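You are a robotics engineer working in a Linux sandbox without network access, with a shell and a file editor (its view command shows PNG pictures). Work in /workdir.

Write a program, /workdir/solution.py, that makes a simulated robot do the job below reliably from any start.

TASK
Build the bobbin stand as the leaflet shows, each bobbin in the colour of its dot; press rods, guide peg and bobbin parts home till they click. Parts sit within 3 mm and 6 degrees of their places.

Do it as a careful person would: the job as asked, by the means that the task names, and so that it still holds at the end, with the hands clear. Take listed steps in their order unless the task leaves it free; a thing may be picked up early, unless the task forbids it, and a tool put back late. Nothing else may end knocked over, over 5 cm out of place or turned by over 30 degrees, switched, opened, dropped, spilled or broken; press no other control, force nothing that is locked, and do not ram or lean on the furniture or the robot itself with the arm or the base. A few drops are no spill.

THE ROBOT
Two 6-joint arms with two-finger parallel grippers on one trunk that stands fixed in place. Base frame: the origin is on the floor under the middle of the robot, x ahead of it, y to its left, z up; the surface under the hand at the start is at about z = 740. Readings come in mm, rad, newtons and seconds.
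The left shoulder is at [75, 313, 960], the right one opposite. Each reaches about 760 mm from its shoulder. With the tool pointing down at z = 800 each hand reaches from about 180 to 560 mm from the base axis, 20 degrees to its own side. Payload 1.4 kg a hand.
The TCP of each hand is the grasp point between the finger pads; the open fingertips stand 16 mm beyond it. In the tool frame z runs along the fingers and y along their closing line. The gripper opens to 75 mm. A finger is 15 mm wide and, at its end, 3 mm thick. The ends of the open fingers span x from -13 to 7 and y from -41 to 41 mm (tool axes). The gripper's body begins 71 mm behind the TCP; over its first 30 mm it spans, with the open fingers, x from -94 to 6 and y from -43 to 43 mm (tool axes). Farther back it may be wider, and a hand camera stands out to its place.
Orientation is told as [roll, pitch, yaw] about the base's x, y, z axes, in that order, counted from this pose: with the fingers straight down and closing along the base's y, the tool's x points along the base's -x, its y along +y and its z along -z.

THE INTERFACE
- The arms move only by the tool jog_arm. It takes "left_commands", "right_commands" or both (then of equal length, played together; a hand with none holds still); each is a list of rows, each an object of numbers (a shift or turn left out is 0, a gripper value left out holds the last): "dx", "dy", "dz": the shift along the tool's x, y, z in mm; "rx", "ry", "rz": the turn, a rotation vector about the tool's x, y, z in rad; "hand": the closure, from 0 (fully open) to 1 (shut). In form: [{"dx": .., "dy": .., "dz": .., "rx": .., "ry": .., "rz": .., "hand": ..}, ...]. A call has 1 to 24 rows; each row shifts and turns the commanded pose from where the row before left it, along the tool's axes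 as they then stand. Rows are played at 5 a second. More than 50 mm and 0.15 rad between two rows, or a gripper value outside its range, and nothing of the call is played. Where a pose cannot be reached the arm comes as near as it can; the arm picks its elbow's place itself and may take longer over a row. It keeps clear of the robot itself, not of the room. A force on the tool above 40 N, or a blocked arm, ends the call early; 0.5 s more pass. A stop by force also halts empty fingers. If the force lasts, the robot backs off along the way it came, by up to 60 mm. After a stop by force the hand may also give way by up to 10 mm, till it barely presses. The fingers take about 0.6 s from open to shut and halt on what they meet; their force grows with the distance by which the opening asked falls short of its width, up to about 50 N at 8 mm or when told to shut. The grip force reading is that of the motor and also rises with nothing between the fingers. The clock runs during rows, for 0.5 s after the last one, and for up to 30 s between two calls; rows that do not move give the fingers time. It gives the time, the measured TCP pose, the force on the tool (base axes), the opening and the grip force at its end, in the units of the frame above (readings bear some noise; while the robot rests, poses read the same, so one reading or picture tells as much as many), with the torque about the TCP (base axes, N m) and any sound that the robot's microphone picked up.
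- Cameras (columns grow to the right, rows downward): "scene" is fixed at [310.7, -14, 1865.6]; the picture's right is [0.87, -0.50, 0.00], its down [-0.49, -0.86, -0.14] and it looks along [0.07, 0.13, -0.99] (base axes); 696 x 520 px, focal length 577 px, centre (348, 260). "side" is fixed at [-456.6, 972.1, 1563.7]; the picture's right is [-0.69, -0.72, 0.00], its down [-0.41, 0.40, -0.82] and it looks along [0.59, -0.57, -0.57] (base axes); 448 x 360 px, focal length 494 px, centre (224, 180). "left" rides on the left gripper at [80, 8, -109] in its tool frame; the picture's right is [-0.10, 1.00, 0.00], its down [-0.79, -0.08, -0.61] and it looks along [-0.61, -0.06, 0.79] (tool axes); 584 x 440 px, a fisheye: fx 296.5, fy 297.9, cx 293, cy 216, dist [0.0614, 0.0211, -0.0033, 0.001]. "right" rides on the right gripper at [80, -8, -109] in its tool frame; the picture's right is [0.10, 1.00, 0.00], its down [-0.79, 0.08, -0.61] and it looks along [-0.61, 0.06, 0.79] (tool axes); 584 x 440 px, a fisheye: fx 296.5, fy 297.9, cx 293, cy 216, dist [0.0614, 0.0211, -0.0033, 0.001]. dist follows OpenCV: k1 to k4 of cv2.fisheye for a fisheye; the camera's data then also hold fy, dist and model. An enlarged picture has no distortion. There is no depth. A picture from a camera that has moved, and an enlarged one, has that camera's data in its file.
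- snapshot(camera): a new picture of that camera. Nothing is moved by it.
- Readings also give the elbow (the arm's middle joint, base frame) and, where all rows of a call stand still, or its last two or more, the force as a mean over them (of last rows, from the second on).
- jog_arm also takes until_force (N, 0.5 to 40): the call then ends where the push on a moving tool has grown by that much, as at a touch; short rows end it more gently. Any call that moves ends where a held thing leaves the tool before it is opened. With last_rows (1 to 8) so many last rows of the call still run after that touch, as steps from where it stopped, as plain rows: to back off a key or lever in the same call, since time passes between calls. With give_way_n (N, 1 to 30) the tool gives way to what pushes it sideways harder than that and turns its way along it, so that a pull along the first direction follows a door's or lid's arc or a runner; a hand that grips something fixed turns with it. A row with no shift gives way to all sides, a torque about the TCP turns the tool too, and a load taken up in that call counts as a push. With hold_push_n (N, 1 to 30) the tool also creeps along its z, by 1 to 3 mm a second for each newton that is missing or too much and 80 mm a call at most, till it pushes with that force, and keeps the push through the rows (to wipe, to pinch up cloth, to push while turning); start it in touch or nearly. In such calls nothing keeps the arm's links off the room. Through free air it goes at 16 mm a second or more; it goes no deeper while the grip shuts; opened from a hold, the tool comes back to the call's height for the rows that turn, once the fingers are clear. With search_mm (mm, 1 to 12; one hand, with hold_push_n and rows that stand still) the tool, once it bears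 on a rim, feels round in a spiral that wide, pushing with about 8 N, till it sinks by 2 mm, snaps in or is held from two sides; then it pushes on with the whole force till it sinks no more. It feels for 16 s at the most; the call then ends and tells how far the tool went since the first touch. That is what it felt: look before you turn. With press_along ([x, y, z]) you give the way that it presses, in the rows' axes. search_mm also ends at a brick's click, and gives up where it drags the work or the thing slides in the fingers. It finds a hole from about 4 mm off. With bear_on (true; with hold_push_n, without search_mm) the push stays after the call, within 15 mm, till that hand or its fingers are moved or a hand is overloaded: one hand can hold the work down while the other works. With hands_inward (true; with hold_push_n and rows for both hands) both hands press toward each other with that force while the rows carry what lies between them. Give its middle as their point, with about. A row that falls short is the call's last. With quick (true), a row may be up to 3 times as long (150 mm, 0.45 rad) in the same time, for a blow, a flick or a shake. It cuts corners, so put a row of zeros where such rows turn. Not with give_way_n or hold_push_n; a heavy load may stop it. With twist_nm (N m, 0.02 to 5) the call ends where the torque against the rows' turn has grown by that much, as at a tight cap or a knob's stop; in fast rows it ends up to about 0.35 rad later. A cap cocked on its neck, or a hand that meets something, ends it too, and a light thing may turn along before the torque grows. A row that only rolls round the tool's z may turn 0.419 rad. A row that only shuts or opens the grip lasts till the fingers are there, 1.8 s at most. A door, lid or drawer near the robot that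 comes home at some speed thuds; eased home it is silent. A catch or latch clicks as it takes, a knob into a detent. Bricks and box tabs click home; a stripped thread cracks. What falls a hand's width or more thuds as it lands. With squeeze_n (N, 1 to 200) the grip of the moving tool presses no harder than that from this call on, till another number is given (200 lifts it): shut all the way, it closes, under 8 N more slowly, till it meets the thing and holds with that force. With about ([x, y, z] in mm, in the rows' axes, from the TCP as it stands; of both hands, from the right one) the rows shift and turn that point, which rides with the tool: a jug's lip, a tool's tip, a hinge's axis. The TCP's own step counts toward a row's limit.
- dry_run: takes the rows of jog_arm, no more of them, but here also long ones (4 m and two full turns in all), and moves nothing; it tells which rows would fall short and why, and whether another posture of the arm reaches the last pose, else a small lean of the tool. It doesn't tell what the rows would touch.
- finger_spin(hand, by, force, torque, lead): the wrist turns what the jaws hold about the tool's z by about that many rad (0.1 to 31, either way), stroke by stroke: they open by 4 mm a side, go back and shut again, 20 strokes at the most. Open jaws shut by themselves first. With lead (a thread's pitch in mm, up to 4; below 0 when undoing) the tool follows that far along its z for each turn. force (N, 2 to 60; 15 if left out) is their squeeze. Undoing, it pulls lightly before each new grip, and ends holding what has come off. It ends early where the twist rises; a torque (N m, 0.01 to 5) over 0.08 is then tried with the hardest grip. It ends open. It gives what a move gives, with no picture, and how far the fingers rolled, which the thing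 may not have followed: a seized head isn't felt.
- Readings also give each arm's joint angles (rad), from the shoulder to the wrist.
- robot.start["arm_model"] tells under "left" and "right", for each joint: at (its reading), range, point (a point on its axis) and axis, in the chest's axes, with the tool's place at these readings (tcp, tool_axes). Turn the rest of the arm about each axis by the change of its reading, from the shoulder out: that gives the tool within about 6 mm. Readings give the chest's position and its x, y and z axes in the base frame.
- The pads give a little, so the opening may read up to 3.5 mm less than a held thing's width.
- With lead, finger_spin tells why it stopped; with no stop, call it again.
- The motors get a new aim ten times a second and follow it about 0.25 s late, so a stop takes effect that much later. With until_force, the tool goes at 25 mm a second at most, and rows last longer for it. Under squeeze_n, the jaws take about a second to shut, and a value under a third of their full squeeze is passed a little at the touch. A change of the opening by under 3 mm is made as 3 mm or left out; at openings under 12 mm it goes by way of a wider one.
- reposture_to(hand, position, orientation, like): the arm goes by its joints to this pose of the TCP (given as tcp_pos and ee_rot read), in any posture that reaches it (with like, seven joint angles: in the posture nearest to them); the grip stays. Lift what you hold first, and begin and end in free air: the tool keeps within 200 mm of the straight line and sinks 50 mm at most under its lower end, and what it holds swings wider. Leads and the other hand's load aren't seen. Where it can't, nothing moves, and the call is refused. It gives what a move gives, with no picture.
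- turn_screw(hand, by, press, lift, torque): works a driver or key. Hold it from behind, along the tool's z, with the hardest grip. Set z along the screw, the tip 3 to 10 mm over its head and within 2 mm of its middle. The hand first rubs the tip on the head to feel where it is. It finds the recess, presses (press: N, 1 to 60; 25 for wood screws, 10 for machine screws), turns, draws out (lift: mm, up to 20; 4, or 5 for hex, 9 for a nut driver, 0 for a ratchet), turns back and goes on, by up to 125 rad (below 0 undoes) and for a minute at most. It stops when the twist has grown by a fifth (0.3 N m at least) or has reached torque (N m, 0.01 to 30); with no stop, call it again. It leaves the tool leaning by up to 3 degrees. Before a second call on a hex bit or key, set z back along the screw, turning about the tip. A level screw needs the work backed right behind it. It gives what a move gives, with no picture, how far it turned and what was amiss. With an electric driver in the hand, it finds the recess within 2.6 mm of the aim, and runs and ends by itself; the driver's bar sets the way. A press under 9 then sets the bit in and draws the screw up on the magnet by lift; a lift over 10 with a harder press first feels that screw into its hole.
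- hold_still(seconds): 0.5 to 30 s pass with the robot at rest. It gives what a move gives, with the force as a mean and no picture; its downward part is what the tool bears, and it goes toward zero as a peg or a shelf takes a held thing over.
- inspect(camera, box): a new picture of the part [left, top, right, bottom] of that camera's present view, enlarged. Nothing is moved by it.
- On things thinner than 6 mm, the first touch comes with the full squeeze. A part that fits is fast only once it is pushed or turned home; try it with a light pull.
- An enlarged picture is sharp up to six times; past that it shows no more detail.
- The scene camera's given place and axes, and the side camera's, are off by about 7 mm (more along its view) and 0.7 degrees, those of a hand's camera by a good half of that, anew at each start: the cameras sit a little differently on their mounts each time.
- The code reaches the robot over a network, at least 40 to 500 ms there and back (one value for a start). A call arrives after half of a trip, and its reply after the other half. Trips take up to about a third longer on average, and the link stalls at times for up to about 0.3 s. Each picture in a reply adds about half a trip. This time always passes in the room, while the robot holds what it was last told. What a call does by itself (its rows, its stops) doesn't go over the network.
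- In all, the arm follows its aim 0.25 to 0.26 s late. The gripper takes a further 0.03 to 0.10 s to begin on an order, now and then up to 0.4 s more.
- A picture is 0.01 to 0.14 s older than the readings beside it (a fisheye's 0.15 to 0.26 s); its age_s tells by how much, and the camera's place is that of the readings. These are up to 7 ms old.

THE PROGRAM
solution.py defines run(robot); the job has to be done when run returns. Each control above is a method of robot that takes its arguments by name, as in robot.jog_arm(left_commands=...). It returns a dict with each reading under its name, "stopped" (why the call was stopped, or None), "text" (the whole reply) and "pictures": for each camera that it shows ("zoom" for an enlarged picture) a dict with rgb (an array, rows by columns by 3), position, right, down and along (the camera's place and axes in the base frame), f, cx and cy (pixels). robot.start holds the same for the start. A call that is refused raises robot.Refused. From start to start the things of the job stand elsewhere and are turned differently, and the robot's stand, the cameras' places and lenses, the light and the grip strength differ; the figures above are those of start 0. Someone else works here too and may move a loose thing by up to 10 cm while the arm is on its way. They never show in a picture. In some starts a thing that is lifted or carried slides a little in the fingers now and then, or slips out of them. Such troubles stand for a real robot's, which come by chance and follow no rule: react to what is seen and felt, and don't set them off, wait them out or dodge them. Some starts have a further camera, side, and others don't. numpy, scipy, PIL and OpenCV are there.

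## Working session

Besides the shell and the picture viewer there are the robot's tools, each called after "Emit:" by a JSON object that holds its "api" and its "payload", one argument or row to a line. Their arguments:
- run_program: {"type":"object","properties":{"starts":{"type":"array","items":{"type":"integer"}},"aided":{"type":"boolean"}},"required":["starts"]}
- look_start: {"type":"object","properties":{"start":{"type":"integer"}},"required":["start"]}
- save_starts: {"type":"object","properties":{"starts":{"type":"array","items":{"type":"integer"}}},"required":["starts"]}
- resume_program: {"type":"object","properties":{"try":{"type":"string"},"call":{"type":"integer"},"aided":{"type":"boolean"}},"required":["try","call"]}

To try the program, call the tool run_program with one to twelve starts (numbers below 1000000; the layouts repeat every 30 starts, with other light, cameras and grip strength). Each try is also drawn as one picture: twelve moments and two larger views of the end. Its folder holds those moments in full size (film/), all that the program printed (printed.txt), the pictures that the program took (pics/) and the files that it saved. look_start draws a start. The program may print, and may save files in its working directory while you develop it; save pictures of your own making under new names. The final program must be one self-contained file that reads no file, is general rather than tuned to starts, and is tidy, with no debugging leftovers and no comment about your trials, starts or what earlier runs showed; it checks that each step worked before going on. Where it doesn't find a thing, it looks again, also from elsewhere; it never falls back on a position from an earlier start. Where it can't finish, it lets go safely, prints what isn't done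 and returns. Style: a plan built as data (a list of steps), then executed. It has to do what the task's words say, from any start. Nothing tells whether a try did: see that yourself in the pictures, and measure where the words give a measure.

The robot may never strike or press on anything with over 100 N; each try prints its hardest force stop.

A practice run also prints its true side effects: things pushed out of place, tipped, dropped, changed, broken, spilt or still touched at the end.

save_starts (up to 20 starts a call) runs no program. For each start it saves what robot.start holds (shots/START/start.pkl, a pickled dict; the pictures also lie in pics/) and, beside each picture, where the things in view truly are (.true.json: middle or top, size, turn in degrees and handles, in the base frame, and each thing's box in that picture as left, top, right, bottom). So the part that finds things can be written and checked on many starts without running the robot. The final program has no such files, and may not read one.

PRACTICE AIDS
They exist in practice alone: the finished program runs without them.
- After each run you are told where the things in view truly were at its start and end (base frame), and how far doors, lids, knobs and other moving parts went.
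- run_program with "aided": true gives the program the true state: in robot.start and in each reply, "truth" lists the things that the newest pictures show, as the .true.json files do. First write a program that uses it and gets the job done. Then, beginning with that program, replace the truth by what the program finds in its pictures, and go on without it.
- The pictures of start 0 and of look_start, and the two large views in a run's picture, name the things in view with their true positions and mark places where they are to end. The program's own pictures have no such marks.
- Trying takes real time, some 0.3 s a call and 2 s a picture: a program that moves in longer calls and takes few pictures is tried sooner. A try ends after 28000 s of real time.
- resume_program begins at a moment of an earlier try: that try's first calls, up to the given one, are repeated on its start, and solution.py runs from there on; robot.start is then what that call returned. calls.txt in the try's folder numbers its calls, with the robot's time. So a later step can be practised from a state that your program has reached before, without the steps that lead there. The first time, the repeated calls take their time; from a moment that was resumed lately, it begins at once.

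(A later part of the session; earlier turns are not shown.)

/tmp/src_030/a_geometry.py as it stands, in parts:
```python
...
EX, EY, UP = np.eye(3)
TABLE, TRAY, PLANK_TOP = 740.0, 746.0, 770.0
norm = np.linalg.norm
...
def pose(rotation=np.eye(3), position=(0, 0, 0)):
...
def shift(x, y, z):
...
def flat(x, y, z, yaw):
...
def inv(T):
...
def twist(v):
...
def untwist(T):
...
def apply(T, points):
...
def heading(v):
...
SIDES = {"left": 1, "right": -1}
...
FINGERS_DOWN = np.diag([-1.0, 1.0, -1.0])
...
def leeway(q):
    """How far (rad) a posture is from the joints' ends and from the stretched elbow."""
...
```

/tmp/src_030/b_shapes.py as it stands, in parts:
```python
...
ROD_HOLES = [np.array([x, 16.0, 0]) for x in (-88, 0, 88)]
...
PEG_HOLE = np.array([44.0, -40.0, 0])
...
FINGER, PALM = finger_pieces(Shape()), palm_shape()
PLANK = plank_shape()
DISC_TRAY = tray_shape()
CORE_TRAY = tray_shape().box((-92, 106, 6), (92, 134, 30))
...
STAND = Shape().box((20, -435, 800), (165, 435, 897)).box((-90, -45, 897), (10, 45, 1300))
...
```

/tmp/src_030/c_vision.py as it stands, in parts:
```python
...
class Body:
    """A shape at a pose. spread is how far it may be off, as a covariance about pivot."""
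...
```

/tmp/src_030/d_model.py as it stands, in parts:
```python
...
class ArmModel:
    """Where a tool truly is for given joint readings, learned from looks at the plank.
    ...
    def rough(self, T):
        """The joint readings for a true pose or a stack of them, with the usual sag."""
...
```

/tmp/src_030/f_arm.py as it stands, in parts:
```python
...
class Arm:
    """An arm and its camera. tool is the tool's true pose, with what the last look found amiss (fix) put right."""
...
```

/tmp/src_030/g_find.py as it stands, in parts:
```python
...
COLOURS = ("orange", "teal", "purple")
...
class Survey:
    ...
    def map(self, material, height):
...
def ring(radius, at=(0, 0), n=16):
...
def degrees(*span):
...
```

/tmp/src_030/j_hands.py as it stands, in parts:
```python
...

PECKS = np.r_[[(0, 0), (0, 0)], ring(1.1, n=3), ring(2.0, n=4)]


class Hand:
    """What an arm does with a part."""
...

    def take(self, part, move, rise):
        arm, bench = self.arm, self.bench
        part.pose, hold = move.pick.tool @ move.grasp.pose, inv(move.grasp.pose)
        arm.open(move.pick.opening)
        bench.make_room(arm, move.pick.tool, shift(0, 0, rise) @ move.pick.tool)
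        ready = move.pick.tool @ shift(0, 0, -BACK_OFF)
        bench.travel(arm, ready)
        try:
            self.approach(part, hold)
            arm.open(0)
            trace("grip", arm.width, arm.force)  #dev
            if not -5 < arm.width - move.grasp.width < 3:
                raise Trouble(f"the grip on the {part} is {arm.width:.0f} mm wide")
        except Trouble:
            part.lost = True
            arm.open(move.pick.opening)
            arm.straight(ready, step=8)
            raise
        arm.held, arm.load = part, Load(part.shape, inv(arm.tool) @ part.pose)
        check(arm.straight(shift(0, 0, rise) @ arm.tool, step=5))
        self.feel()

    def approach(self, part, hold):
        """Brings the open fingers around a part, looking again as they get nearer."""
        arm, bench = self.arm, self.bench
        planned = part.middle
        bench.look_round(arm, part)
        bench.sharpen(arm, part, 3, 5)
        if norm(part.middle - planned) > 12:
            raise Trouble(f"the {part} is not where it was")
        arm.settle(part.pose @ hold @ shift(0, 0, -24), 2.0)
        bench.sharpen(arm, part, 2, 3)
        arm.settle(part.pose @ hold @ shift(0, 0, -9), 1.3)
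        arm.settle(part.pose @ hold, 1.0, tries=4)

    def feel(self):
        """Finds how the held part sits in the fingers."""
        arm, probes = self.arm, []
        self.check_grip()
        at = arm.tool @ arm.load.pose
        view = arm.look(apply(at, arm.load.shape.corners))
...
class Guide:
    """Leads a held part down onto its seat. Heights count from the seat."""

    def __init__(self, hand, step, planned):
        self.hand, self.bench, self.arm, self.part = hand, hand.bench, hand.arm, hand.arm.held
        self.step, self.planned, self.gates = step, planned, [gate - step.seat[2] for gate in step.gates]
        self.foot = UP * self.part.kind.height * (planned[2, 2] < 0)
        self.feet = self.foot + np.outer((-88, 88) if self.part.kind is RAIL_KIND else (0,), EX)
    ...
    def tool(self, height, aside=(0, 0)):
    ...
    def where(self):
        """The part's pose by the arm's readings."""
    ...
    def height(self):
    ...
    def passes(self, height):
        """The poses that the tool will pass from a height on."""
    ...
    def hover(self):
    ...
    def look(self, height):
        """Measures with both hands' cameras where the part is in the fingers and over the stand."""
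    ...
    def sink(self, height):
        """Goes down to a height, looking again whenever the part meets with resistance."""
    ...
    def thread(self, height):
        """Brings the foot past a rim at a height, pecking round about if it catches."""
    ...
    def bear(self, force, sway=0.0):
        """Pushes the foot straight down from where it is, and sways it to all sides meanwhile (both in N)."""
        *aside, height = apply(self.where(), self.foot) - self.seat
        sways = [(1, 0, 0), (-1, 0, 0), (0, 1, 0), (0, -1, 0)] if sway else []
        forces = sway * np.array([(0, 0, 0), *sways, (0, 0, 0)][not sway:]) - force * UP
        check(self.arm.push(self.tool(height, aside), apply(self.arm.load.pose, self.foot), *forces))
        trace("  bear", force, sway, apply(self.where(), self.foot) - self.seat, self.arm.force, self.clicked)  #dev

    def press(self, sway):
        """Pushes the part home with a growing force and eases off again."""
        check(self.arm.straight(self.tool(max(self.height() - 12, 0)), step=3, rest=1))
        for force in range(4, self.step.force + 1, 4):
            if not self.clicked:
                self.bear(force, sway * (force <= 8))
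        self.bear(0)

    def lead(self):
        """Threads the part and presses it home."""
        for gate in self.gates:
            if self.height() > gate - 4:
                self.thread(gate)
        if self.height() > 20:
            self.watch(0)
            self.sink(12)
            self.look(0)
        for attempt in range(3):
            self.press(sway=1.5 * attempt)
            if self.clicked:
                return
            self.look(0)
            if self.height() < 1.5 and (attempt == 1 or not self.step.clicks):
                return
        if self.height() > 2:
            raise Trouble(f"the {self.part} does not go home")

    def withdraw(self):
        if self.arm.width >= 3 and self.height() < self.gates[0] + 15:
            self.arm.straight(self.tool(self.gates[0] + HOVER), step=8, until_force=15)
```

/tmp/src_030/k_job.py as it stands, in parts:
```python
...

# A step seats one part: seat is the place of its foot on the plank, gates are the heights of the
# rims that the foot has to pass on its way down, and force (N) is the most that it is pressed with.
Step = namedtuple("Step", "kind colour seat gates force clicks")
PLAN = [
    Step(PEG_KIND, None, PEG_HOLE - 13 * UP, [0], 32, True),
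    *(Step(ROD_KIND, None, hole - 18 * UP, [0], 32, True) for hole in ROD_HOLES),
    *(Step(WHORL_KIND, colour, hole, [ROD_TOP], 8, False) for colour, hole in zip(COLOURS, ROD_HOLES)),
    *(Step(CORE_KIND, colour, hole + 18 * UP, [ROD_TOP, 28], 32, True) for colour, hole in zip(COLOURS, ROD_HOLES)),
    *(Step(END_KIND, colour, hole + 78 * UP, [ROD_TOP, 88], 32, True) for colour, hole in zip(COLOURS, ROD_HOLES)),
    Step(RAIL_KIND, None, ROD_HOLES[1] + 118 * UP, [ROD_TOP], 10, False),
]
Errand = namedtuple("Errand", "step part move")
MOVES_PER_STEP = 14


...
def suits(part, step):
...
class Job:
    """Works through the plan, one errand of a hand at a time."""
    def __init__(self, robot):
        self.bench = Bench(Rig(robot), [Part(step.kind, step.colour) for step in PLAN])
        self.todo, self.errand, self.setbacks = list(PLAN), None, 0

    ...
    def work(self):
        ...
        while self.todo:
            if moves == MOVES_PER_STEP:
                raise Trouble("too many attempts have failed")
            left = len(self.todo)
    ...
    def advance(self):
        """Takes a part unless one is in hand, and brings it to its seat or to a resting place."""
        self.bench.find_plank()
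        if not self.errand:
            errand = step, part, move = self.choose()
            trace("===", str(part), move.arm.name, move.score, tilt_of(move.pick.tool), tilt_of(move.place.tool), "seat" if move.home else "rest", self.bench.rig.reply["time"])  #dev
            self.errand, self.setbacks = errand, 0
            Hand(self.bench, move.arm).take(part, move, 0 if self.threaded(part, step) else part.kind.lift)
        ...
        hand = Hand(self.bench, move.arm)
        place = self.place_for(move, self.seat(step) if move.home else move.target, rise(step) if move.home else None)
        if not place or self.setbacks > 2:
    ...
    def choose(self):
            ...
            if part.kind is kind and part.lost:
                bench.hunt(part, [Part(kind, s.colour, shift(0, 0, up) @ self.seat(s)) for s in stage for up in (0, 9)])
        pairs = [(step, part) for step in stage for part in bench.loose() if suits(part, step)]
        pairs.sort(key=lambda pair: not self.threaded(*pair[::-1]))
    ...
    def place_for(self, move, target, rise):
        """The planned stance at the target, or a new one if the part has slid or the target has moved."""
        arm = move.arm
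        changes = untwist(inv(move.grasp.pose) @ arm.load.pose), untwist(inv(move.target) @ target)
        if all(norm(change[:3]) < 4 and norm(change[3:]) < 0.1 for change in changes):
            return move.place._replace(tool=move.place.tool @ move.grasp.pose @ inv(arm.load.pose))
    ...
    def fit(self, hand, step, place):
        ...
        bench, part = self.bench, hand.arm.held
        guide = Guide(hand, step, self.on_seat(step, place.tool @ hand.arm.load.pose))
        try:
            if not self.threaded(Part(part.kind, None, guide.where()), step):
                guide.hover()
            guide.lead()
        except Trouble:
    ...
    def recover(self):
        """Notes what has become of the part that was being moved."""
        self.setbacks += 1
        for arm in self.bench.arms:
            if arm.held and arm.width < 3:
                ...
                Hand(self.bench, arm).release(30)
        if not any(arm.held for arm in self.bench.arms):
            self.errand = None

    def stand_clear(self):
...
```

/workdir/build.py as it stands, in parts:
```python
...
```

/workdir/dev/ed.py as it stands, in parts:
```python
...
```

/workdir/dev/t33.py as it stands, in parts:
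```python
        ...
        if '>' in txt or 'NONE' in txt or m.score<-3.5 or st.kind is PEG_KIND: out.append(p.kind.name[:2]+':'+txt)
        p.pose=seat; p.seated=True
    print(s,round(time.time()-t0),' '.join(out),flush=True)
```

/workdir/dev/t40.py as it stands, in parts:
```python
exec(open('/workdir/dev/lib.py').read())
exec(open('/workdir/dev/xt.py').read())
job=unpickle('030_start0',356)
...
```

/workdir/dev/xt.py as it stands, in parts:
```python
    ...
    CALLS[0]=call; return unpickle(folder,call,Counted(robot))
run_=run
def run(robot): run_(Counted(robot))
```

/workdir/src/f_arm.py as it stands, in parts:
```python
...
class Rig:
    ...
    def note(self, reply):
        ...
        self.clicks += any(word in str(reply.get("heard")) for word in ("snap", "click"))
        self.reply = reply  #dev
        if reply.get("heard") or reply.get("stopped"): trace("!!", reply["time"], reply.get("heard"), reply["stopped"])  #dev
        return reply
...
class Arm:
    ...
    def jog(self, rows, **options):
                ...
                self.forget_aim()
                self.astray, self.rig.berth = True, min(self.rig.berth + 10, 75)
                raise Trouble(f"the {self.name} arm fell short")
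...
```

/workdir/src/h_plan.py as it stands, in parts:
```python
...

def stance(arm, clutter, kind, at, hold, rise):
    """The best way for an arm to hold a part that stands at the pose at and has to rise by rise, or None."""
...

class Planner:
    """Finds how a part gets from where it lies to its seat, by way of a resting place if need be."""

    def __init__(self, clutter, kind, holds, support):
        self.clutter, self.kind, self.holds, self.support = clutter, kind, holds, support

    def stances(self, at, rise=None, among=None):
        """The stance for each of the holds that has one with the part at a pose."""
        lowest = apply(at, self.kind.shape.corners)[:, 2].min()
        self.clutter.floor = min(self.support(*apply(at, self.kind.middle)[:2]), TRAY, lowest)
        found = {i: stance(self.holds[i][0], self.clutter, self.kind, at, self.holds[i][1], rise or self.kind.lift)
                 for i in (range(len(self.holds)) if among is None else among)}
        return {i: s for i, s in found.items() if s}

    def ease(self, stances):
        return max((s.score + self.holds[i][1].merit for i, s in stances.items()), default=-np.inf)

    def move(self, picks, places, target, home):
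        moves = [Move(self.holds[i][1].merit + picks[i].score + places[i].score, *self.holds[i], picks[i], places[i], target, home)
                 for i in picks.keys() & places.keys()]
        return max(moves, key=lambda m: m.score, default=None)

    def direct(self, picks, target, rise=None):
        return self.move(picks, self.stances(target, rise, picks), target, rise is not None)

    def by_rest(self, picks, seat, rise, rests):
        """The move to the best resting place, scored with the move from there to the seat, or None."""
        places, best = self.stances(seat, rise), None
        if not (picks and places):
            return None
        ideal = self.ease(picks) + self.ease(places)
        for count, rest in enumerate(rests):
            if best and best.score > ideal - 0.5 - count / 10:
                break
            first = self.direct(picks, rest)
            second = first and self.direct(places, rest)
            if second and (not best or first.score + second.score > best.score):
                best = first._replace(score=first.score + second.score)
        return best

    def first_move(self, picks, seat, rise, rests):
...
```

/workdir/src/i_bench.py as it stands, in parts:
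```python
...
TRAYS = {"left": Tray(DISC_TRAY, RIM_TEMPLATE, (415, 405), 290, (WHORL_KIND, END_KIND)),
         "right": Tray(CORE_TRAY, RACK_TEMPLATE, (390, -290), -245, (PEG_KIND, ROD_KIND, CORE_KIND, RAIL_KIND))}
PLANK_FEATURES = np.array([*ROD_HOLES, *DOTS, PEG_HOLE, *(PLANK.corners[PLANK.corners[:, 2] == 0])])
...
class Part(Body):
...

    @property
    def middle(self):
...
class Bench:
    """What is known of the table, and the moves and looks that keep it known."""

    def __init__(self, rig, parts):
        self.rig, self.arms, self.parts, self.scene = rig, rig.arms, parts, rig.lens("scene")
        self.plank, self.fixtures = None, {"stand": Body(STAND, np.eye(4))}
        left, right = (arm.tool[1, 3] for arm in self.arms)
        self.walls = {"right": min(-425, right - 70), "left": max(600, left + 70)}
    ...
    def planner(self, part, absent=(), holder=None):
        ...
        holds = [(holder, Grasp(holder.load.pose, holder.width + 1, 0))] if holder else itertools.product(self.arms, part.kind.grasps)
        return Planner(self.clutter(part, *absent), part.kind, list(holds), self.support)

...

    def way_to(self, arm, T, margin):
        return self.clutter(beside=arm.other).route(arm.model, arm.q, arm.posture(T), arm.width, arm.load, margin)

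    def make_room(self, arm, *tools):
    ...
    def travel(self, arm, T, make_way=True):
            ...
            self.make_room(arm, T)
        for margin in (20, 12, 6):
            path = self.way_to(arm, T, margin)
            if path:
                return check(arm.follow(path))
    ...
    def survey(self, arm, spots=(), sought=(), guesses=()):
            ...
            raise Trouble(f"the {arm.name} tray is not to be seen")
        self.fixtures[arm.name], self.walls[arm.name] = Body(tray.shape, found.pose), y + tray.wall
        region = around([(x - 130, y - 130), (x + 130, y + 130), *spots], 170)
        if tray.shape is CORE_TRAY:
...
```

```bash
cd /workdir && cat > /tmp/e2.py <<'EOF'
exec(open('/workdir/dev/ed.py').read())
sub('i_bench.py','''        self.fixtures[arm.name], self.walls[arm.name] = Body(tray.shape, found.pose), y + tray.wall
''','''        if arm.name not in self.fixtures:
            self.walls[arm.name] = arm.side * max(arm.side * y + tray.wall, 420)
        self.fixtures[arm.name] = Body(tray.shape, found.pose)
''')
sub('i_bench.py','(390, -290), -245,','(390, -290), 245,')
sub('i_bench.py','''        self.plank, self.fixtures = None, {"stand": Body(STAND, np.eye(4))}
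''','''        self.plank, self.fixtures, self.flops = None, {"stand": Body(STAND, np.eye(4))}, []
''')
sub('i_bench.py','''    """What is known of the table, and the moves and looks that keep it known."""''',
'''    """What is known of the table, and the moves and looks that keep it known. flops are poses of a tool that did not work."""''')
sub('i_bench.py','part.kind, list(holds), self.support)','part.kind, list(holds), self.support, self.flops)')
block('h_plan.py','def stance(arm','    def ease(','''class Planner:
    """Finds how a part gets from where it lies to its seat, by way of a resting place if need be."""

    def __init__(self, clutter, kind, holds, support, flops):
        self.clutter, self.kind, self.holds, self.support, self.flops = clutter, kind, holds, support, flops

    def stance(self, arm, hold, at, rise):
        """The best way for an arm to hold a part that stands at the pose at and has to rise by rise, or None."""
        tools = at @ self.kind.turns @ inv(hold.pose)
        lean = np.abs(tools[:, 2, 1])
        lowest = (tools[:, 2, :3] @ fingers(FINGER.corners, hold.width).T).min(1) + tools[:, 2, 3]
        tools = tools[(lean < 0.6) & (lowest > self.clutter.floor)]
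        if not len(tools):
            return None
        lifts = np.linspace(0, rise, int(rise / 25) + 2)
        paths = np.stack([shift(0, 0, up) @ tools for up in lifts] + [tools @ shift(0, 0, -BACK_OFF * k) for k in (0.5, 1)], 1)
        postures = arm.model.rough(paths)
        room = leeway(postures).min(1)
        wring = np.nan_to_num((postures[:, 0, 4] - np.pi / 2) ** 2 + 0.3 * postures[:, 0, 5] ** 2)
        hopes = 6 * np.minimum(room - 0.35, 0) - 0.3 * wring - 8 * tools[:, 2, 1] ** 2
        for flop in self.flops:
            hopes -= 1.5 * np.exp(-(((tools - flop) / (0.5, 0.5, 0.5, 40)) ** 2).sum((1, 2)))
        best = None
        for i in sorted(np.flatnonzero(room > 0.06), key=lambda i: -hopes[i]):
            for spare, cost in ((24, 0), (14, 0.3), (8, 0.8)):
                if best and hopes[i] - cost <= best.score:
                    break
                slack, opening = 6.0, min(hold.width + spare, 75)
                for k, T in enumerate(paths[i]):
                    if slack > 0:
                        slack = self.clutter.slack(arm.model, T, hold.width if 0 < k < len(lifts) else opening, enough=slack, graze=9)
                score = hopes[i] - cost - 1.5 * (1 - slack / 6) ** 2
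                if slack > 0 and (not best or score > best.score):
                    best = Stance(score, tools[i], opening)
        return best

    def stances(self, at, rise=None, among=None):
        """The stance for each of the holds that has one with the part at a pose."""
        lowest = apply(at, self.kind.shape.corners)[:, 2].min()
        self.clutter.floor = min(self.support(*apply(at, self.kind.middle)[:2]), TRAY, lowest)
        found = {i: self.stance(*self.holds[i], at, rise or self.kind.lift) for i in (range(len(self.holds)) if among is None else among)}
        return {i: s for i, s in found.items() if s}

''')
block('j_hands.py','    def take(','    def feel(','''    def take(self, part, move, rise):
        arm, bench = self.arm, self.bench
        part.pose, hold = move.pick.tool @ move.grasp.pose, inv(move.grasp.pose)
        arm.open(move.pick.opening)
        bench.make_room(arm, move.pick.tool, shift(0, 0, rise) @ move.pick.tool)
        ready = move.pick.tool @ shift(0, 0, -BACK_OFF)
        bench.travel(arm, ready)
        self.make_sure(part, hold)
        try:
            self.approach(part, hold)
            arm.open(0)
            trace("grip", arm.width, arm.force)  #dev
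            if not -5 < arm.width - move.grasp.width < 3:
                raise Trouble(f"the grip on the {part} is {arm.width:.0f} mm wide")
        except Trouble:
            part.lost = True
            arm.open(move.pick.opening)
            arm.straight(ready, step=8)
            raise
        arm.held, arm.load = part, Load(part.shape, inv(arm.tool) @ part.pose)
        check(arm.straight(shift(0, 0, rise) @ arm.tool, step=5))
        self.feel()

    def make_sure(self, part, hold):
        """Checks from nearby that a part and those around it lie as they did when the hold was planned."""
        planned, middle, part.lost = part.pose, part.middle, True
        self.bench.look_round(self.arm, part)
        self.bench.sharpen(self.arm, part, 3, 5)
        if norm(part.middle - middle) > 12:
            raise Trouble(f"the {part} is not where it was")
        part.lost = False
        if norm(untwist(inv(planned) @ part.pose)[3:]) > 0.12 or leeway(self.arm.model.rough(part.pose @ hold)) < 0.03:
            raise Trouble(f"the {part} lies otherwise than it seemed")

    def approach(self, part, hold):
        """Brings the open fingers around a part, looking again as they get nearer."""
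        arm = self.arm
        arm.settle(part.pose @ hold @ shift(0, 0, -24), 2.0)
        self.bench.sharpen(arm, part, 2, 3)
        arm.settle(part.pose @ hold @ shift(0, 0, -9), 1.3)
        arm.settle(part.pose @ hold, 1.0, tries=4)

''')
block('j_hands.py','    def __init__(self, hand, step, planned):','    @property','''    def __init__(self, hand, step, planned, opening):
        self.hand, self.bench, self.arm, self.part = hand, hand.bench, hand.arm, hand.arm.held
        self.step, self.planned, self.opening = step, planned, opening
        self.gates = [gate - step.seat[2] for gate in step.gates]
        self.foot = UP * self.part.kind.height * (planned[2, 2] < 0)
        self.feet = self.foot + np.outer((-88, 88) if self.part.kind is RAIL_KIND else (0,), EX)
        self.seat, self.clicks, self.way = apply(planned, self.foot), self.arm.rig.clicks, 0
        self.part.pose = planned

''')
sub('j_hands.py','''        *aside, height = apply(self.where(), self.foot) - self.seat
''','''        *aside, height = apply(self.where(), self.foot) - self.seat
        if norm(aside) > 12:
            raise Trouble(f"the {self.part} is not over its place")
''')
block('j_hands.py','    def press(',None,'''    def press(self, sway):
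        """Pushes the part home with a growing force and eases off again. A keyed part has to stand proud at first."""
        check(self.arm.straight(self.tool(max(self.height() - 12, 0)), step=3, rest=1))
        for force in range(4, self.step.force + 1, 4):
            if self.clicked or force == 8 and self.step.keyed and self.height() < 2.2:
                break
            self.bear(force, sway * (force <= 8))
        self.bear(0)

    def about(self, turn):
        return shift(*self.seat) @ flat(0, 0, 0, turn) @ shift(*-self.seat)

    def free_turn(self, way):
        """How far the hand can go round the seat one way."""
        clutter, model = self.bench.clutter(), self.arm.model
        for turn in np.linspace(0, 2 * STROKE, 9):
            tools = [self.about(way * (turn + STROKE / 4)) @ self.tool(height) for height in (0, 13)]
            if any(leeway(model.rough(T)) < 0.08 or clutter.slack(model, T, self.opening, enough=3) < 2 for T in tools):
                break
        return turn

    def orbit(self, turn, height):
        self.part.pose = self.about(turn) @ self.part.pose
        check(self.arm.straight(self.tool(height), step=6))

    def turn_on(self, height):
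        """Raises the part to a height and turns it on, from a new grip farther back if the hand has no room."""
        arm, rooms = self.arm, {way: self.free_turn(way) for way in (1, -1)}
        way = self.way = self.way or max(rooms, key=rooms.get)
        back = rooms[-way] * (rooms[way] < 0.7 * STROKE)
        ahead = min(back + rooms[way], STROKE)
        trace("  turn on", height, rooms[1], rooms[-1], way, back, ahead)  #dev
        self.bench.make_room(arm, *(self.about(way * turn) @ self.tool(0) for turn in np.linspace(-back, max(ahead - back, 0), 5)))
        if back:
            arm.open(self.opening)
            try:
                self.orbit(-way * back, self.height())
                arm.settle(self.tool(0), 1.0)
            finally:
                arm.open(0)
            self.hand.feel()
        check(arm.straight(self.tool(height), step=3))
        self.orbit(way * ahead, height)
        self.watch(0)
        self.look(0)

    def lead(self):
        """Threads the part and presses it home. A keyed part that sinks in without a click is turned till its key takes."""
        jams = 0
        for attempt in range(9):
            for gate in self.gates:
                if self.height() > gate - 3:
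                    self.thread(gate)
            if self.height() > 20:
                self.watch(0)
                self.sink(12)
                self.look(0)
            self.press(sway=1.5 * jams)
            if self.clicked:
                return
            self.look(0)
            if self.height() > 1.5:
                jams += 1
            elif self.step.keyed:
                self.turn_on(13 if attempt % 2 else 5.5)
            elif attempt or not self.step.clicks:
                return
            if jams == 3:
                break
        if self.height() > 2:
            raise Trouble(f"the {self.part} does not go home")

    def withdraw(self):
        if self.arm.width >= 3 and self.height() < self.gates[0] + 15:
            self.bench.make_room(self.arm, *self.passes(self.gates[0] + HOVER))
            self.arm.straight(self.tool(self.gates[0] + HOVER), step=8, until_force=15)
''')
sub('j_hands.py','''PECKS = np.r_[[(0, 0), (0, 0)], ring(1.1, n=3), ring(2.0, n=4)]
''','''PECKS = np.r_[[(0, 0), (0, 0)], ring(1.1, n=3), ring(2.0, n=4)]
STROKE = 0.52
''')
block('k_job.py','# A step seats','Errand =','''# A step seats one part: seat is the place of its foot on the plank, gates are the heights of the
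# rims that the foot has to pass on its way down, and force (N) is the most that it is pressed with.
# A keyed part clicks only when it is turned the right way.
Step = namedtuple("Step", "kind colour seat gates force clicks keyed", defaults=(32, True, False))
PLAN = [
    Step(PEG_KIND, None, PEG_HOLE - 13 * UP, [0]),
    *(Step(ROD_KIND, None, hole - 18 * UP, [0]) for hole in ROD_HOLES),
    *(Step(WHORL_KIND, colour, hole, [ROD_TOP], force=8, clicks=False) for colour, hole in zip(COLOURS, ROD_HOLES)),
    *(Step(CORE_KIND, colour, hole + 18 * UP, [ROD_TOP, 28]) for colour, hole in zip(COLOURS, ROD_HOLES)),
    *(Step(END_KIND, colour, hole + 78 * UP, [ROD_TOP, 88], keyed=True) for colour, hole in zip(COLOURS, ROD_HOLES)),
    Step(RAIL_KIND, None, ROD_HOLES[1] + 118 * UP, [ROD_TOP], force=10, clicks=False),
]
''')
sub('k_job.py','''                bench.hunt(part, [Part(kind, s.colour, shift(0, 0, up) @ self.seat(s)) for s in stage for up in (0, 9)])
''','''                seats = [self.seat(s) for s in stage if suits(part, s) and part.pose is not None]
                seats = [seat for seat in seats if norm(seat[:2, 3] - part.middle[:2]) < 60]
                bench.hunt(part, [Part(kind, part.colour, shift(0, 0, up) @ seat) for seat in seats for up in (0, 9)])
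''')
sub('k_job.py','''        if all(norm(change[:3]) < 4 and norm(change[3:]) < 0.1 for change in changes):''','''        if not self.setbacks and all(norm(change[:3]) < 4 and norm(change[3:]) < 0.1 for change in changes):''')
sub('k_job.py','''        """The planned stance at the target, or a new one if the part has slid or the target has moved."""''','''        """The planned stance at the target, or a new one after a setback, if the part has slid or if the target has moved."""''')
sub('k_job.py','''        guide = Guide(hand, step, self.on_seat(step, place.tool @ hand.arm.load.pose))
        try:
            if not self.threaded(Part(part.kind, None, guide.where()), step):
                guide.hover()
''','''        threaded = self.threaded(Part(part.kind, None, hand.arm.tool @ hand.arm.load.pose), step)
        guide = Guide(hand, step, self.on_seat(step, (hand.arm.tool if threaded else place.tool) @ hand.arm.load.pose), place.opening)
        try:
            if not threaded:
                guide.hover()
''')
sub('k_job.py','''        """Notes what has become of the part that was being moved."""
        self.setbacks += 1
''','''        """Notes which stance did not work and what has become of the part that was being moved."""
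        self.setbacks += 1
        if self.errand:
            move = self.errand.move
            self.bench.flops.append(move.arm.tool if move.arm.held else move.pick.tool)
''')
EOF
python3 /tmp/e2.py; sed -i 's/b.walls\[n\]=t\[.centre.\]\[1\]+TRAYS\[n\].wall/b.walls[n]=t["centre"][1]+SIDES[n]*TRAYS[n].wall/' dev/t33.py; timeout 500 python3 dev/t33.py 0 3 10 19
```

```text
0 28 gu:R-20/70(-3)
3 21 gu:R-18/62(-1)
10 23 gu:R50/-40(-0)
19 24 gu:R0/0(-1,5s)>R50/-40(-1) ra:R0/0(-1)>L30/30(-1)
```

```bash
cd /workdir && cat > /tmp/e3.py <<'EOF'
exec(open('/workdir/dev/ed.py').read())
sub('j_hands.py','''        jams = 0
        for attempt in range(9):
''','''        jams = 0
        for attempt in itertools.count():
''')
sub('j_hands.py','''            elif self.step.keyed:
                self.turn_on(13 if attempt % 2 else 5.5)
            elif attempt or not self.step.clicks:
                return
            if jams == 3:
                break
        if self.height() > 2:
            raise Trouble(f"the {self.part} does not go home")
''','''            elif self.step.keyed and attempt < 7:
                self.turn_on(13 if attempt % 2 else 5.5)
            elif attempt or not self.step.clicks:
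                return
            if jams == 3:
                break
        if self.height() > 2:
            raise Trouble(f"the {self.part} does not go home")
''')
sub('j_hands.py','''            self.bench.make_room(self.arm, *self.passes(self.gates[0] + HOVER))
            self.arm.straight''','''            self.bench.park(self.arm.other, *self.passes(self.gates[0] + HOVER))
            self.arm.straight''')
sub('j_hands.py','''clutter.slack(model, T, self.opening, enough=3) < 2 for T in tools):''','''clutter.slack(model, T, self.arm.width + 14, enough=2) < 1 for T in tools):''')
sub('j_hands.py','''            arm.open(self.opening)
            try:''','''            arm.open(arm.width + 14)
            try:''')
sub('j_hands.py','''    def __init__(self, hand, step, planned, opening):''','''    def __init__(self, hand, step, planned):''')
sub('j_hands.py','''        self.step, self.planned, self.opening = step, planned, opening
        self.gates = [gate - step.seat[2] for gate in step.gates]
''','''        self.step, self.planned, self.gates = step, planned, [gate - step.seat[2] for gate in step.gates]
''')
sub('k_job.py',''' @ hand.arm.load.pose), place.opening)''',''' @ hand.arm.load.pose))''')
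sub('k_job.py','''        if self.errand:
            move = self.errand.move
            self.bench.flops.append(move.arm.tool if move.arm.held else move.pick.tool)
''','''        if self.stance:
            self.bench.flops.append(self.stance.tool)
''')
sub('k_job.py','''        self.todo, self.errand, self.setbacks = list(PLAN), None, 0''','''        self.todo, self.errand, self.stance, self.setbacks = list(PLAN), None, None, 0''')
sub('k_job.py','''        self.bench.find_plank()
        if not self.errand:''','''        self.stance = None
        self.bench.find_plank()
        if not self.errand:''')
sub('k_job.py','''            self.errand, self.setbacks = errand, 0''','''            self.errand, self.stance, self.setbacks = errand, move.pick, 0''')
sub('k_job.py','''        place = self.place_for(''','''        place = self.stance = self.place_for(''')
sub('k_job.py','''            if moves == MOVES_PER_STEP:
''','''            if moves == MOVES_PER_STEP or self.bench.rig.time > PATIENCE:
''')
sub('k_job.py','''MOVES_PER_STEP = 14
''','''MOVES_PER_STEP, PATIENCE = 14, 9000
''')
sub('f_arm.py','''        self.reply = reply  #dev
''','''        self.time = reply["time"]
        self.reply = reply  #dev
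''')
sub('f_arm.py','min(self.rig.berth + 10, 75)','min(self.rig.berth + 15, 80)')
sub('k_job.py','''        if not any(arm.held for arm in self.bench.arms):
            self.errand = None
''','''        if self.errand and self.errand.move.arm.astray:
            with contextlib.suppress(Trouble):
                self.bench.park(self.errand.move.arm.other)
        if not any(arm.held for arm in self.bench.arms):
            self.errand = None
''')
sub('/workdir/dev/xt.py','run_=run\n','run_=run\nPATIENCE=4000\n')
sub('/workdir/dev/t33.py','''        p.pose=seat; p.seated=True
''','''        if st.kind is END_KIND and m:
            a=m.arm; a.held,a.load,a.width=p,Load(p.shape,m.grasp.pose),22.3; g=Guide(Hand(b,a),st,m.place.tool@m.grasp.pose); out.append(f'E{tl(m.place.tool)}:{np.degrees(g.free_turn(1)):.0f}/{np.degrees(g.free_turn(-1)):.0f}'); a.held=a.load=None; a.width=75
        p.pose=seat; p.seated=True
''')
EOF
python3 /tmp/e3.py; (timeout 550 python3 dev/t33.py 0 1 2 3 4 5 6 7 8 9 > /tmp/a.txt 2>&1 &  timeout 550 python3 dev/t33.py 10 11 12 13 14 15 16 17 18 19 > /tmp/b.txt 2>&1; wait); cat /tmp/a.txt /tmp/b.txt
```

```text
0 30 gu:R-20/70(-3) E15:60/60 E15:60/60 E15:60/60
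1 40 gu:[rail]R0/0(-1,15s)>R50/-40(-1) E15:60/60 E15:60/60 E25:60/60
2 29 gu:R2/15(-1,6s)>L30/-60(-1) E25:60/60 E15:60/60 E15:60/60
3 23 gu:R-18/62(-1) E35:0/0 E25:0/0 E15:0/0
4 29 gu:R-28/62(-1) co:R50/-40(-2,5s)>R45/45(-0) E15:60/60 E25:60/60 E35:60/60
5 36 gu:R-10/-10(-5,5s)>L40/-50(-1) E15:0/0 E15:0/0 E25:0/0
6 25 gu:R50/-40(-3) E25:60/60 E15:60/60 E15:60/60
7 29 gu:R3/0(-4,7s)>R-28/62(-1) E25:60/60 E25:60/60 E15:60/60
8 40 gu:R0/0(-1,8s)>R-28/62(-1) E15:0/0 E15:0/0 E25:0/0
9 36 gu:L50/-10e(-3,7s)>L-28/62(-1) E15:60/60 E25:60/60 E55:60/7
10 25 gu:R50/-40(-0) E35:60/60 E15:60/60 E25:60/60
11 29 gu:R40/40(-1,5s)>L-28/62(-1) E15:60/60 E25:60/60 E35:60/60
12 29 gu:L29/-50(-1) E-35:0/0 E15:0/0 E15:0/0
13 50 gu:[rod]L70/-20(-4,18s)>R28/40(-4,6s)>L40/-50(-1) E35:0/0 E25:0/0 E15:0/0
14 40 gu:R15/15(-1,9s)>L40/-50(-0) E15:60/60 E15:60/60 E25:60/60
15 30 gu:R15/15(-3,6s)>R40/-50(-1) E15:60/60 E25:60/60 E35:45/52 ra:R0/0(-0)>L15/15(-0)
16 36 gu:R4/15(-4,8s)>R40/-50(-1) E15:0/0 E15:0/0 E25:0/0
17 24 gu:R-20/70(-1) E25:0/0 E35:0/0 E35:0/0
18 42 gu:R30/-60(-2) co:R-10/-10(-6,10s)>R-35/55(-1) E15:0/0 E15:0/0 E25:0/0
19 28 gu:R0/0(-1,6s)>R50/-40(-1) E25:60/60 E25:60/60 E42:60/52 ra:R0/0(-1)>L30/30(-1)
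```

```bash
cd /workdir && cat > dev/fake.py <<'EOF'
# offline smoke test: ideal arms, no vision, no contact
exec(open('dev/lib.py').read()); exec(open('dev/trace.py').read()); exec(open('dev/xt.py').read())
from truth import things
import traceback, builtins
TR=[]
def trace(*a): TR.append(a)
def checkpoint(j): pass
def show(*a): pass
class Fake:
    class Refused(Exception): pass
    def __init__(s,st):
        s.start=pickle.load(open(f'shots/{st}/start.pkl','rb')); s.T={n:readT(s.start,n) for n in SIDES}; s.w={n:75. for n in SIDES}; s.t=0; s.n=0
    def jog_arm(s,**k):
        s.n+=1
        for n in SIDES:
            for r in k.get(n+'_commands',[]):
                v=np.array([r.get(c,0) for c in ("dx","dy","dz","rx","ry","rz")]); s.t+=.2
                if norm(v[:3])>50 or norm(v[3:])>.15: raise s.Refused(f'row too long {v}')
                s.T[n]=s.T[n]@twist(v)
                if 'hand' in r: s.w[n]=75*(1-r['hand']) if r['hand']<1 else s.job.errand.move.grasp.width-1
        s.t+=.7; out=dict(time=s.t,stopped=None)
        for n in SIDES: out.update({n+'_tcp_pos':s.T[n][:3,3],n+'_ee_rot':Rotation.from_matrix(s.T[n][:3,:3]@FINGERS_DOWN).as_euler('xyz'),n+'_grip_width':s.w[n],n+'_ft_force':[0,0,0],n+'_joint angles':np.zeros(7)})
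        return out
FRICTION=FRICTION*0
Bench.find_plank=lambda s: False
Bench.look_round=Bench.sharpen=Hand.feel=lambda *a: None
def measure(s,part,at,focus): p=Body(part.shape,at); p.match=1; return p
Bench.measure=measure
def hunt(s,part,guesses): part.lost=False
Bench.hunt=hunt
def push(s,T,point,*forces):
    f=-forces[-1][2]
    if f>=12 or s.held.kind is END_KIND and f==4 and np.random.rand()<.4: s.rig.clicks+=1
    return dict(stopped=None)
Arm.push=push
def layout(s):
    r=Fake(s); T=things(s); job=r.job=Job(r); b=job.bench; b.parts=[]
    if s==0: T.append(dict(name='bobbin core tray',centre=[328,-178,755],yaw=-93))
    b.plank=Body(PLANK,true_pose([t for t in T if 'plank' in t['name']][0])); b.rig.look=lambda *a: b.scene; b.find_leaflet()
    for t in T:
        k=true_kind(t['name'])
        if k: b.parts.append(Part(k,t['name'].split()[0] if k in (WHORL_KIND,CORE_KIND,END_KIND) else None,true_pose(t)))
        elif 'tray' in t['name']: n='right' if 'core' in t['name'] else 'left'; b.fixtures[n]=Body(TRAYS[n].shape,true_pose(t))
    if 'right' not in b.fixtures:
        rods=np.array([p.middle for p in b.parts if p.kind is ROD_KIND]); rods=rods[np.argsort(-rods[:,1])]; y=heading(rods[-1]-rods[0]); b.fixtures['right']=Body(CORE_TRAY,flat(*rods[1,:2],740,y)@shift(30,-120,0))
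    if 'left' not in b.fixtures:
        P=np.array([p.middle for p in b.parts if p.kind in (WHORL_KIND,END_KIND)]); b.fixtures['left']=Body(DISC_TRAY,flat(*(P.min(0)+P.max(0))[:2]/2,740,np.pi/2))
    for n in SIDES: b.walls[n]=SIDES[n]*max(SIDES[n]*b.fixtures[n].pose[1,3]+TRAYS[n].wall,420)
    for st in PLAN:
        if sum(suits(p,st) for p in b.parts)<sum(x.kind is st.kind and x.colour==st.colour for x in PLAN):
            p=Part(st.kind,st.colour,job.seat(st)); job.todo.remove(st)
    return r,job
if __name__=='__main__':
  for s in map(int,sys.argv[1:]):
    TR.clear(); r,job=layout(s); t0=time.process_time(); lines=[]
    def print(*a): lines.append(' '.join(map(str,a)))
    try: job.work()
    except Trouble as t: lines.append('GIVE UP '+str(t))
    except Exception: traceback.print_exc()
    job.stand_clear()
    hopes=[a[1] for a in TR if a[0]=='watch']
    builtins.print(s,'cpu',round(time.process_time()-t0),'t',round(r.t),'jogs',r.n,'todo',len(job.todo),'watch',len(hopes),np.percentile(hopes,[0,10,50]).round(1),[l for l in lines if not l.startswith('seated')],flush=True)
EOF
(timeout 560 python3 dev/fake.py 0 1 2 3 4 5 > /tmp/a.txt 2>&1 &  timeout 560 python3 dev/fake.py 7 9 11 13 18 19 > /tmp/b.txt 2>&1; wait); cat /tmp/a.txt /tmp/b.txt | cut -c1-600
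```

```text
0 cpu 96 t 571 jogs 331 todo 0 watch 25 [-0.7 -0.4  0.5] []
1 cpu 113 t 606 jogs 336 todo 0 watch 27 [-0.1  0.1  0.6] []
2 cpu 107 t 675 jogs 381 todo 0 watch 28 [-0.6 -0.3  0.5] []
3 cpu 98 t 620 jogs 350 todo 0 watch 29 [-1.4 -0.1  0.5] ['Trying again: there is no free way for the right arm.']
4 cpu 90 t 639 jogs 356 todo 0 watch 30 [-1.6 -0.4  0.6] []
7 cpu 92 t 618 jogs 340 todo 0 watch 29 [-1.1 -0.1  0.7] []
9 cpu 106 t 676 jogs 375 todo 0 watch 33 [-0.8 -0.3  0.6] []
11 cpu 74 t 637 jogs 362 todo 0 watch 30 [-1.  -0.3  0.5] []
13 cpu 110 t 657 jogs 357 todo 0 watch 27 [-0.9 -0.   0.5] []
18 cpu 136 t 594 jogs 340 todo 0 watch 28 [-0.7 -0.5  0.2] []
```

```bash
cd /workdir && cat > dev/t44.py <<'EOF'
__name__='x'; exec(open('dev/fake.py').read())
r,job=layout(int(sys.argv[1])); b=job.bench
tr=Bench.travel
def travel(s,arm,T,make_way=True):
    try: return tr(s,arm,T,make_way)
    except Trouble as t:
        c=s.clutter(beside=arm.other); print(t,make_way,arm.name,arm.held,arm.tool[:3,3],tilt_of(arm.tool),arm.q,'->',T[:3,3],tilt_of(T),arm.posture(T),'other',arm.other.tool[:3,3],[c.slack(arm.model,X,arm.width,arm.load,30,-50) for X in (arm.tool,T)]); print([x[1] for x in TR if x[0]=='==='][-1]); traceback.print_stack(limit=5); raise
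Bench.travel=travel
job.work()
EOF
(timeout 400 python3 dev/t44.py 3 2>&1 | grep -v seated | cut -c1-400) & (timeout 400 python3 dev/fake.py 5 19); wait
```

```text
5 cpu 106 t 697 jogs 393 todo 0 watch 35 [-1.3 -0.4  0.4] []
19 cpu 78 t 615 jogs 346 todo 0 watch 28 [-1.1 -0.3  0.7] []
```

```bash
cd /workdir && python3 - <<'EOF'
s=open('dev/t44.py').read()
s=s.replace("r,job=layout(int(sys.argv[1])); b=job.bench\n","").replace("job.work()\n","""for seed in range(6):
  for st in map(int,sys.argv[1:]):
    np.random.seed(seed); r,job=layout(st); b=job.bench
    for step in list(job.todo):
        if step.kind not in (END_KIND,RAIL_KIND):
            p=next(p for p in b.loose() if suits(p,step)); p.pose,p.seated=job.seat(step),True; job.todo=[x for x in job.todo if x is not step]
    job.work()
""")
open('dev/t44.py','w').write(s)
EOF
(timeout 400 python3 dev/t44.py 3 2>&1 | grep -v seated | cut -c1-400 | head -40) & (timeout 400 python3 dev/t44.py 9 17 2>&1 | grep -v seated | cut -c1-400 | head -40); wait
```

```text
  File "/workdir/src/j_hands.py", line 273, in lead
    self.turn_on(13 if attempt % 2 else 5.5)
  File "/workdir/src/j_hands.py", line 241, in turn_on
    self.bench.make_room(arm, *(self.about(way * turn) @ self.tool(0) for turn in np.linspace(-back, max(ahead - back, 0), 5)))
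  File "/workdir/src/i_bench.py", line 123, in make_room
    return self.park(arm.other, *tools)
  File "/workdir/src/i_bench.py", line 143, in park
    self.travel(arm, T, make_way=False)
  File "/workdir/dev/t44.py", line 6, in travel
    c=s.clutter(beside=arm.other); print(t,make_way,arm.name,arm.held,arm.tool[:3,3],tilt_of(arm.tool),arm.q,'->',T[:3,3],tilt_of(T),arm.posture(T),'other',arm.other.tool[:3,3],[c.slack(arm.model,X,arm.width,arm.load,30,-50) for X in (arm.tool,T)]); print([x[1] for x in TR if x[0]=='==='][-1]); traceback.print_stack(limit=5); raise
  File "/workdir/src/k_job.py", line 78, in advance
    self.fit(hand, step, place)
  File "/workdir/src/k_job.py", line 138, in fit
    guide.withdraw()
  File "/workdir/src/j_hands.py", line 283, in withdraw
    self.bench.park(self.arm.other, *self.passes(self.gates[0] + HOVER))
  File "/workdir/src/i_bench.py", line 143, in park
    self.travel(arm, T, make_way=False)
  File "/workdir/dev/t44.py", line 6, in travel
    c=s.clutter(beside=arm.other); print(t,make_way,arm.name,arm.held,arm.tool[:3,3],tilt_of(arm.tool),arm.q,'->',T[:3,3],tilt_of(T),arm.posture(T),'other',arm.other.tool[:3,3],[c.slack(arm.model,X,arm.width,arm.load,30,-50) for X in (arm.tool,T)]); print([x[1] for x in TR if x[0]=='==='][-1]); traceback.print_stack(limit=5); raise
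The orange end sits in its place and was pressed hard, but no click was heard.
there is no free way for the right arm False right None [252.51  24.23 955.23] 62 [1.38 0.09 2.05 0.47 2.56 1.01] -> [ 310. -310. 1010.] 26 [-0.05 -0.35  2.01  1.    1.55 -0.04] other [403.97  44.05 884.27] [np.float64(20.880281956542586), 30.0]
purple end
there is no free way for the right arm False right None [252.51  24.23 955.23] 62 [1.38 0.09 2.05 0.47 2.56 1.01] -> [ 310. -310. 1010.] 26 [-0.05 -0.35  2.01  1.    1.55 -0.04] other [403.97  44.05 884.27] [np.float64(20.880281956542586), 30.0]
purple end
Trying again: there is no free way for the right arm.
```

```bash
cd /workdir && python3 - <<'EOF'
s=open('dev/t44.py').read()
s=s.replace("traceback.print_stack(limit=5); raise","pickle.dump((c.points,c.walls,c.floor,c.other,c.berth,arm.q,arm.posture(T),arm.width,arm.side),open('/tmp/stuck.pkl','wb')); sys.exit()")
open('dev/t44.py','w').write(s)
EOF
timeout 400 python3 dev/t44.py 3 2>&1 | grep -v seated | cut -c1-300 | tail -2
cat > dev/t45.py <<'EOF'
exec(open('dev/lib.py').read())
P,W,F,O,B,a,b,w,side=pickle.load(open('/tmp/stuck.pkl','rb')); m=ArmModel(side,np.eye(4))
print(B,w,W,F)
for q in between(side,a,b,40,.2):
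    T=m.tool(q); print(T[:3,3].round(),[round(Clutter(p,W,F,o,B).slack(m,T,w,None,40,-50)) for p,o in ((P,[]),(P[:1],O),(P[:1],[]))])
for berth in (35,20,0):
    t=time.time(); r=Clutter(P,W,F,O,berth).route(m,a,b,w,None,6); print(berth,r and len(r),time.time()-t)
EOF
python3 dev/t45.py
```

```text
there is no free way for the right arm False right None [252.51  24.23 955.23] 62 [1.38 0.09 2.05 0.47 2.56 1.01] -> [ 310. -310. 1010.] 26 [-0.05 -0.35  2.01  1.    1.55 -0.04] other [403.97  44.05 884.27] [np.float64(20.880281956542586), 30.0]
purple end
35.0 48.4 [np.float64(-607.0), np.float64(625.5)] 746.0
[278.  -3. 957.] [32, 13, 40]
[300. -32. 960.] [40, -6, 40]
[318. -63. 963.] [40, -20, 40]
[331. -95. 967.] [40, -35, 40]
[ 340. -126.  971.] [40, -20, 40]
[ 345. -158.  976.] [40, 6, 40]
[ 346. -188.  981.] [40, 22, 40]
[ 344. -216.  986.] [40, 40, 40]
[ 339. -243.  992.] [40, 40, 40]
[ 331. -268.  997.] [40, 40, 40]
[ 321. -290. 1004.] [40, 40, 40]
[ 310. -310. 1010.] [40, 40, 40]
35 None 0.6234345436096191
20 4 0.4045259952545166
0 3 0.19040441513061523
```

```bash
cd /workdir && cat > /tmp/e4.py <<'EOF'
exec(open('/workdir/dev/ed.py').read())
sub('i_bench.py','''    def way_to(self, arm, T, margin):
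        return self.clutter(beside=arm.other).route(arm.model, arm.q, arm.posture(T), arm.width, arm.load, margin)
''','''    def way_to(self, arm, T, margin, berth=np.inf):
        clutter = self.clutter(beside=arm.other)
        clutter.berth = min(clutter.berth, berth)
        return clutter.route(arm.model, arm.q, arm.posture(T), arm.width, arm.load, margin)
''')
sub('i_bench.py','''        for margin in (20, 12, 6):
            path = self.way_to(arm, T, margin)
''','''        for margin, berth in ((20, np.inf), (12, np.inf), (12, 25), (6, 25), (6, 10)):
            path = self.way_to(arm, T, margin, berth)
''')
EOF
python3 /tmp/e4.py; timeout 300 python3 dev/t44.py 3 2>&1 | grep -v seated | cut -c1-300 | tail -4; ./build.py dev/xt.py; cp -r src /tmp/src_038
```

```text
The orange end sits in its place and was pressed hard, but no click was heard.
2176 lines
```

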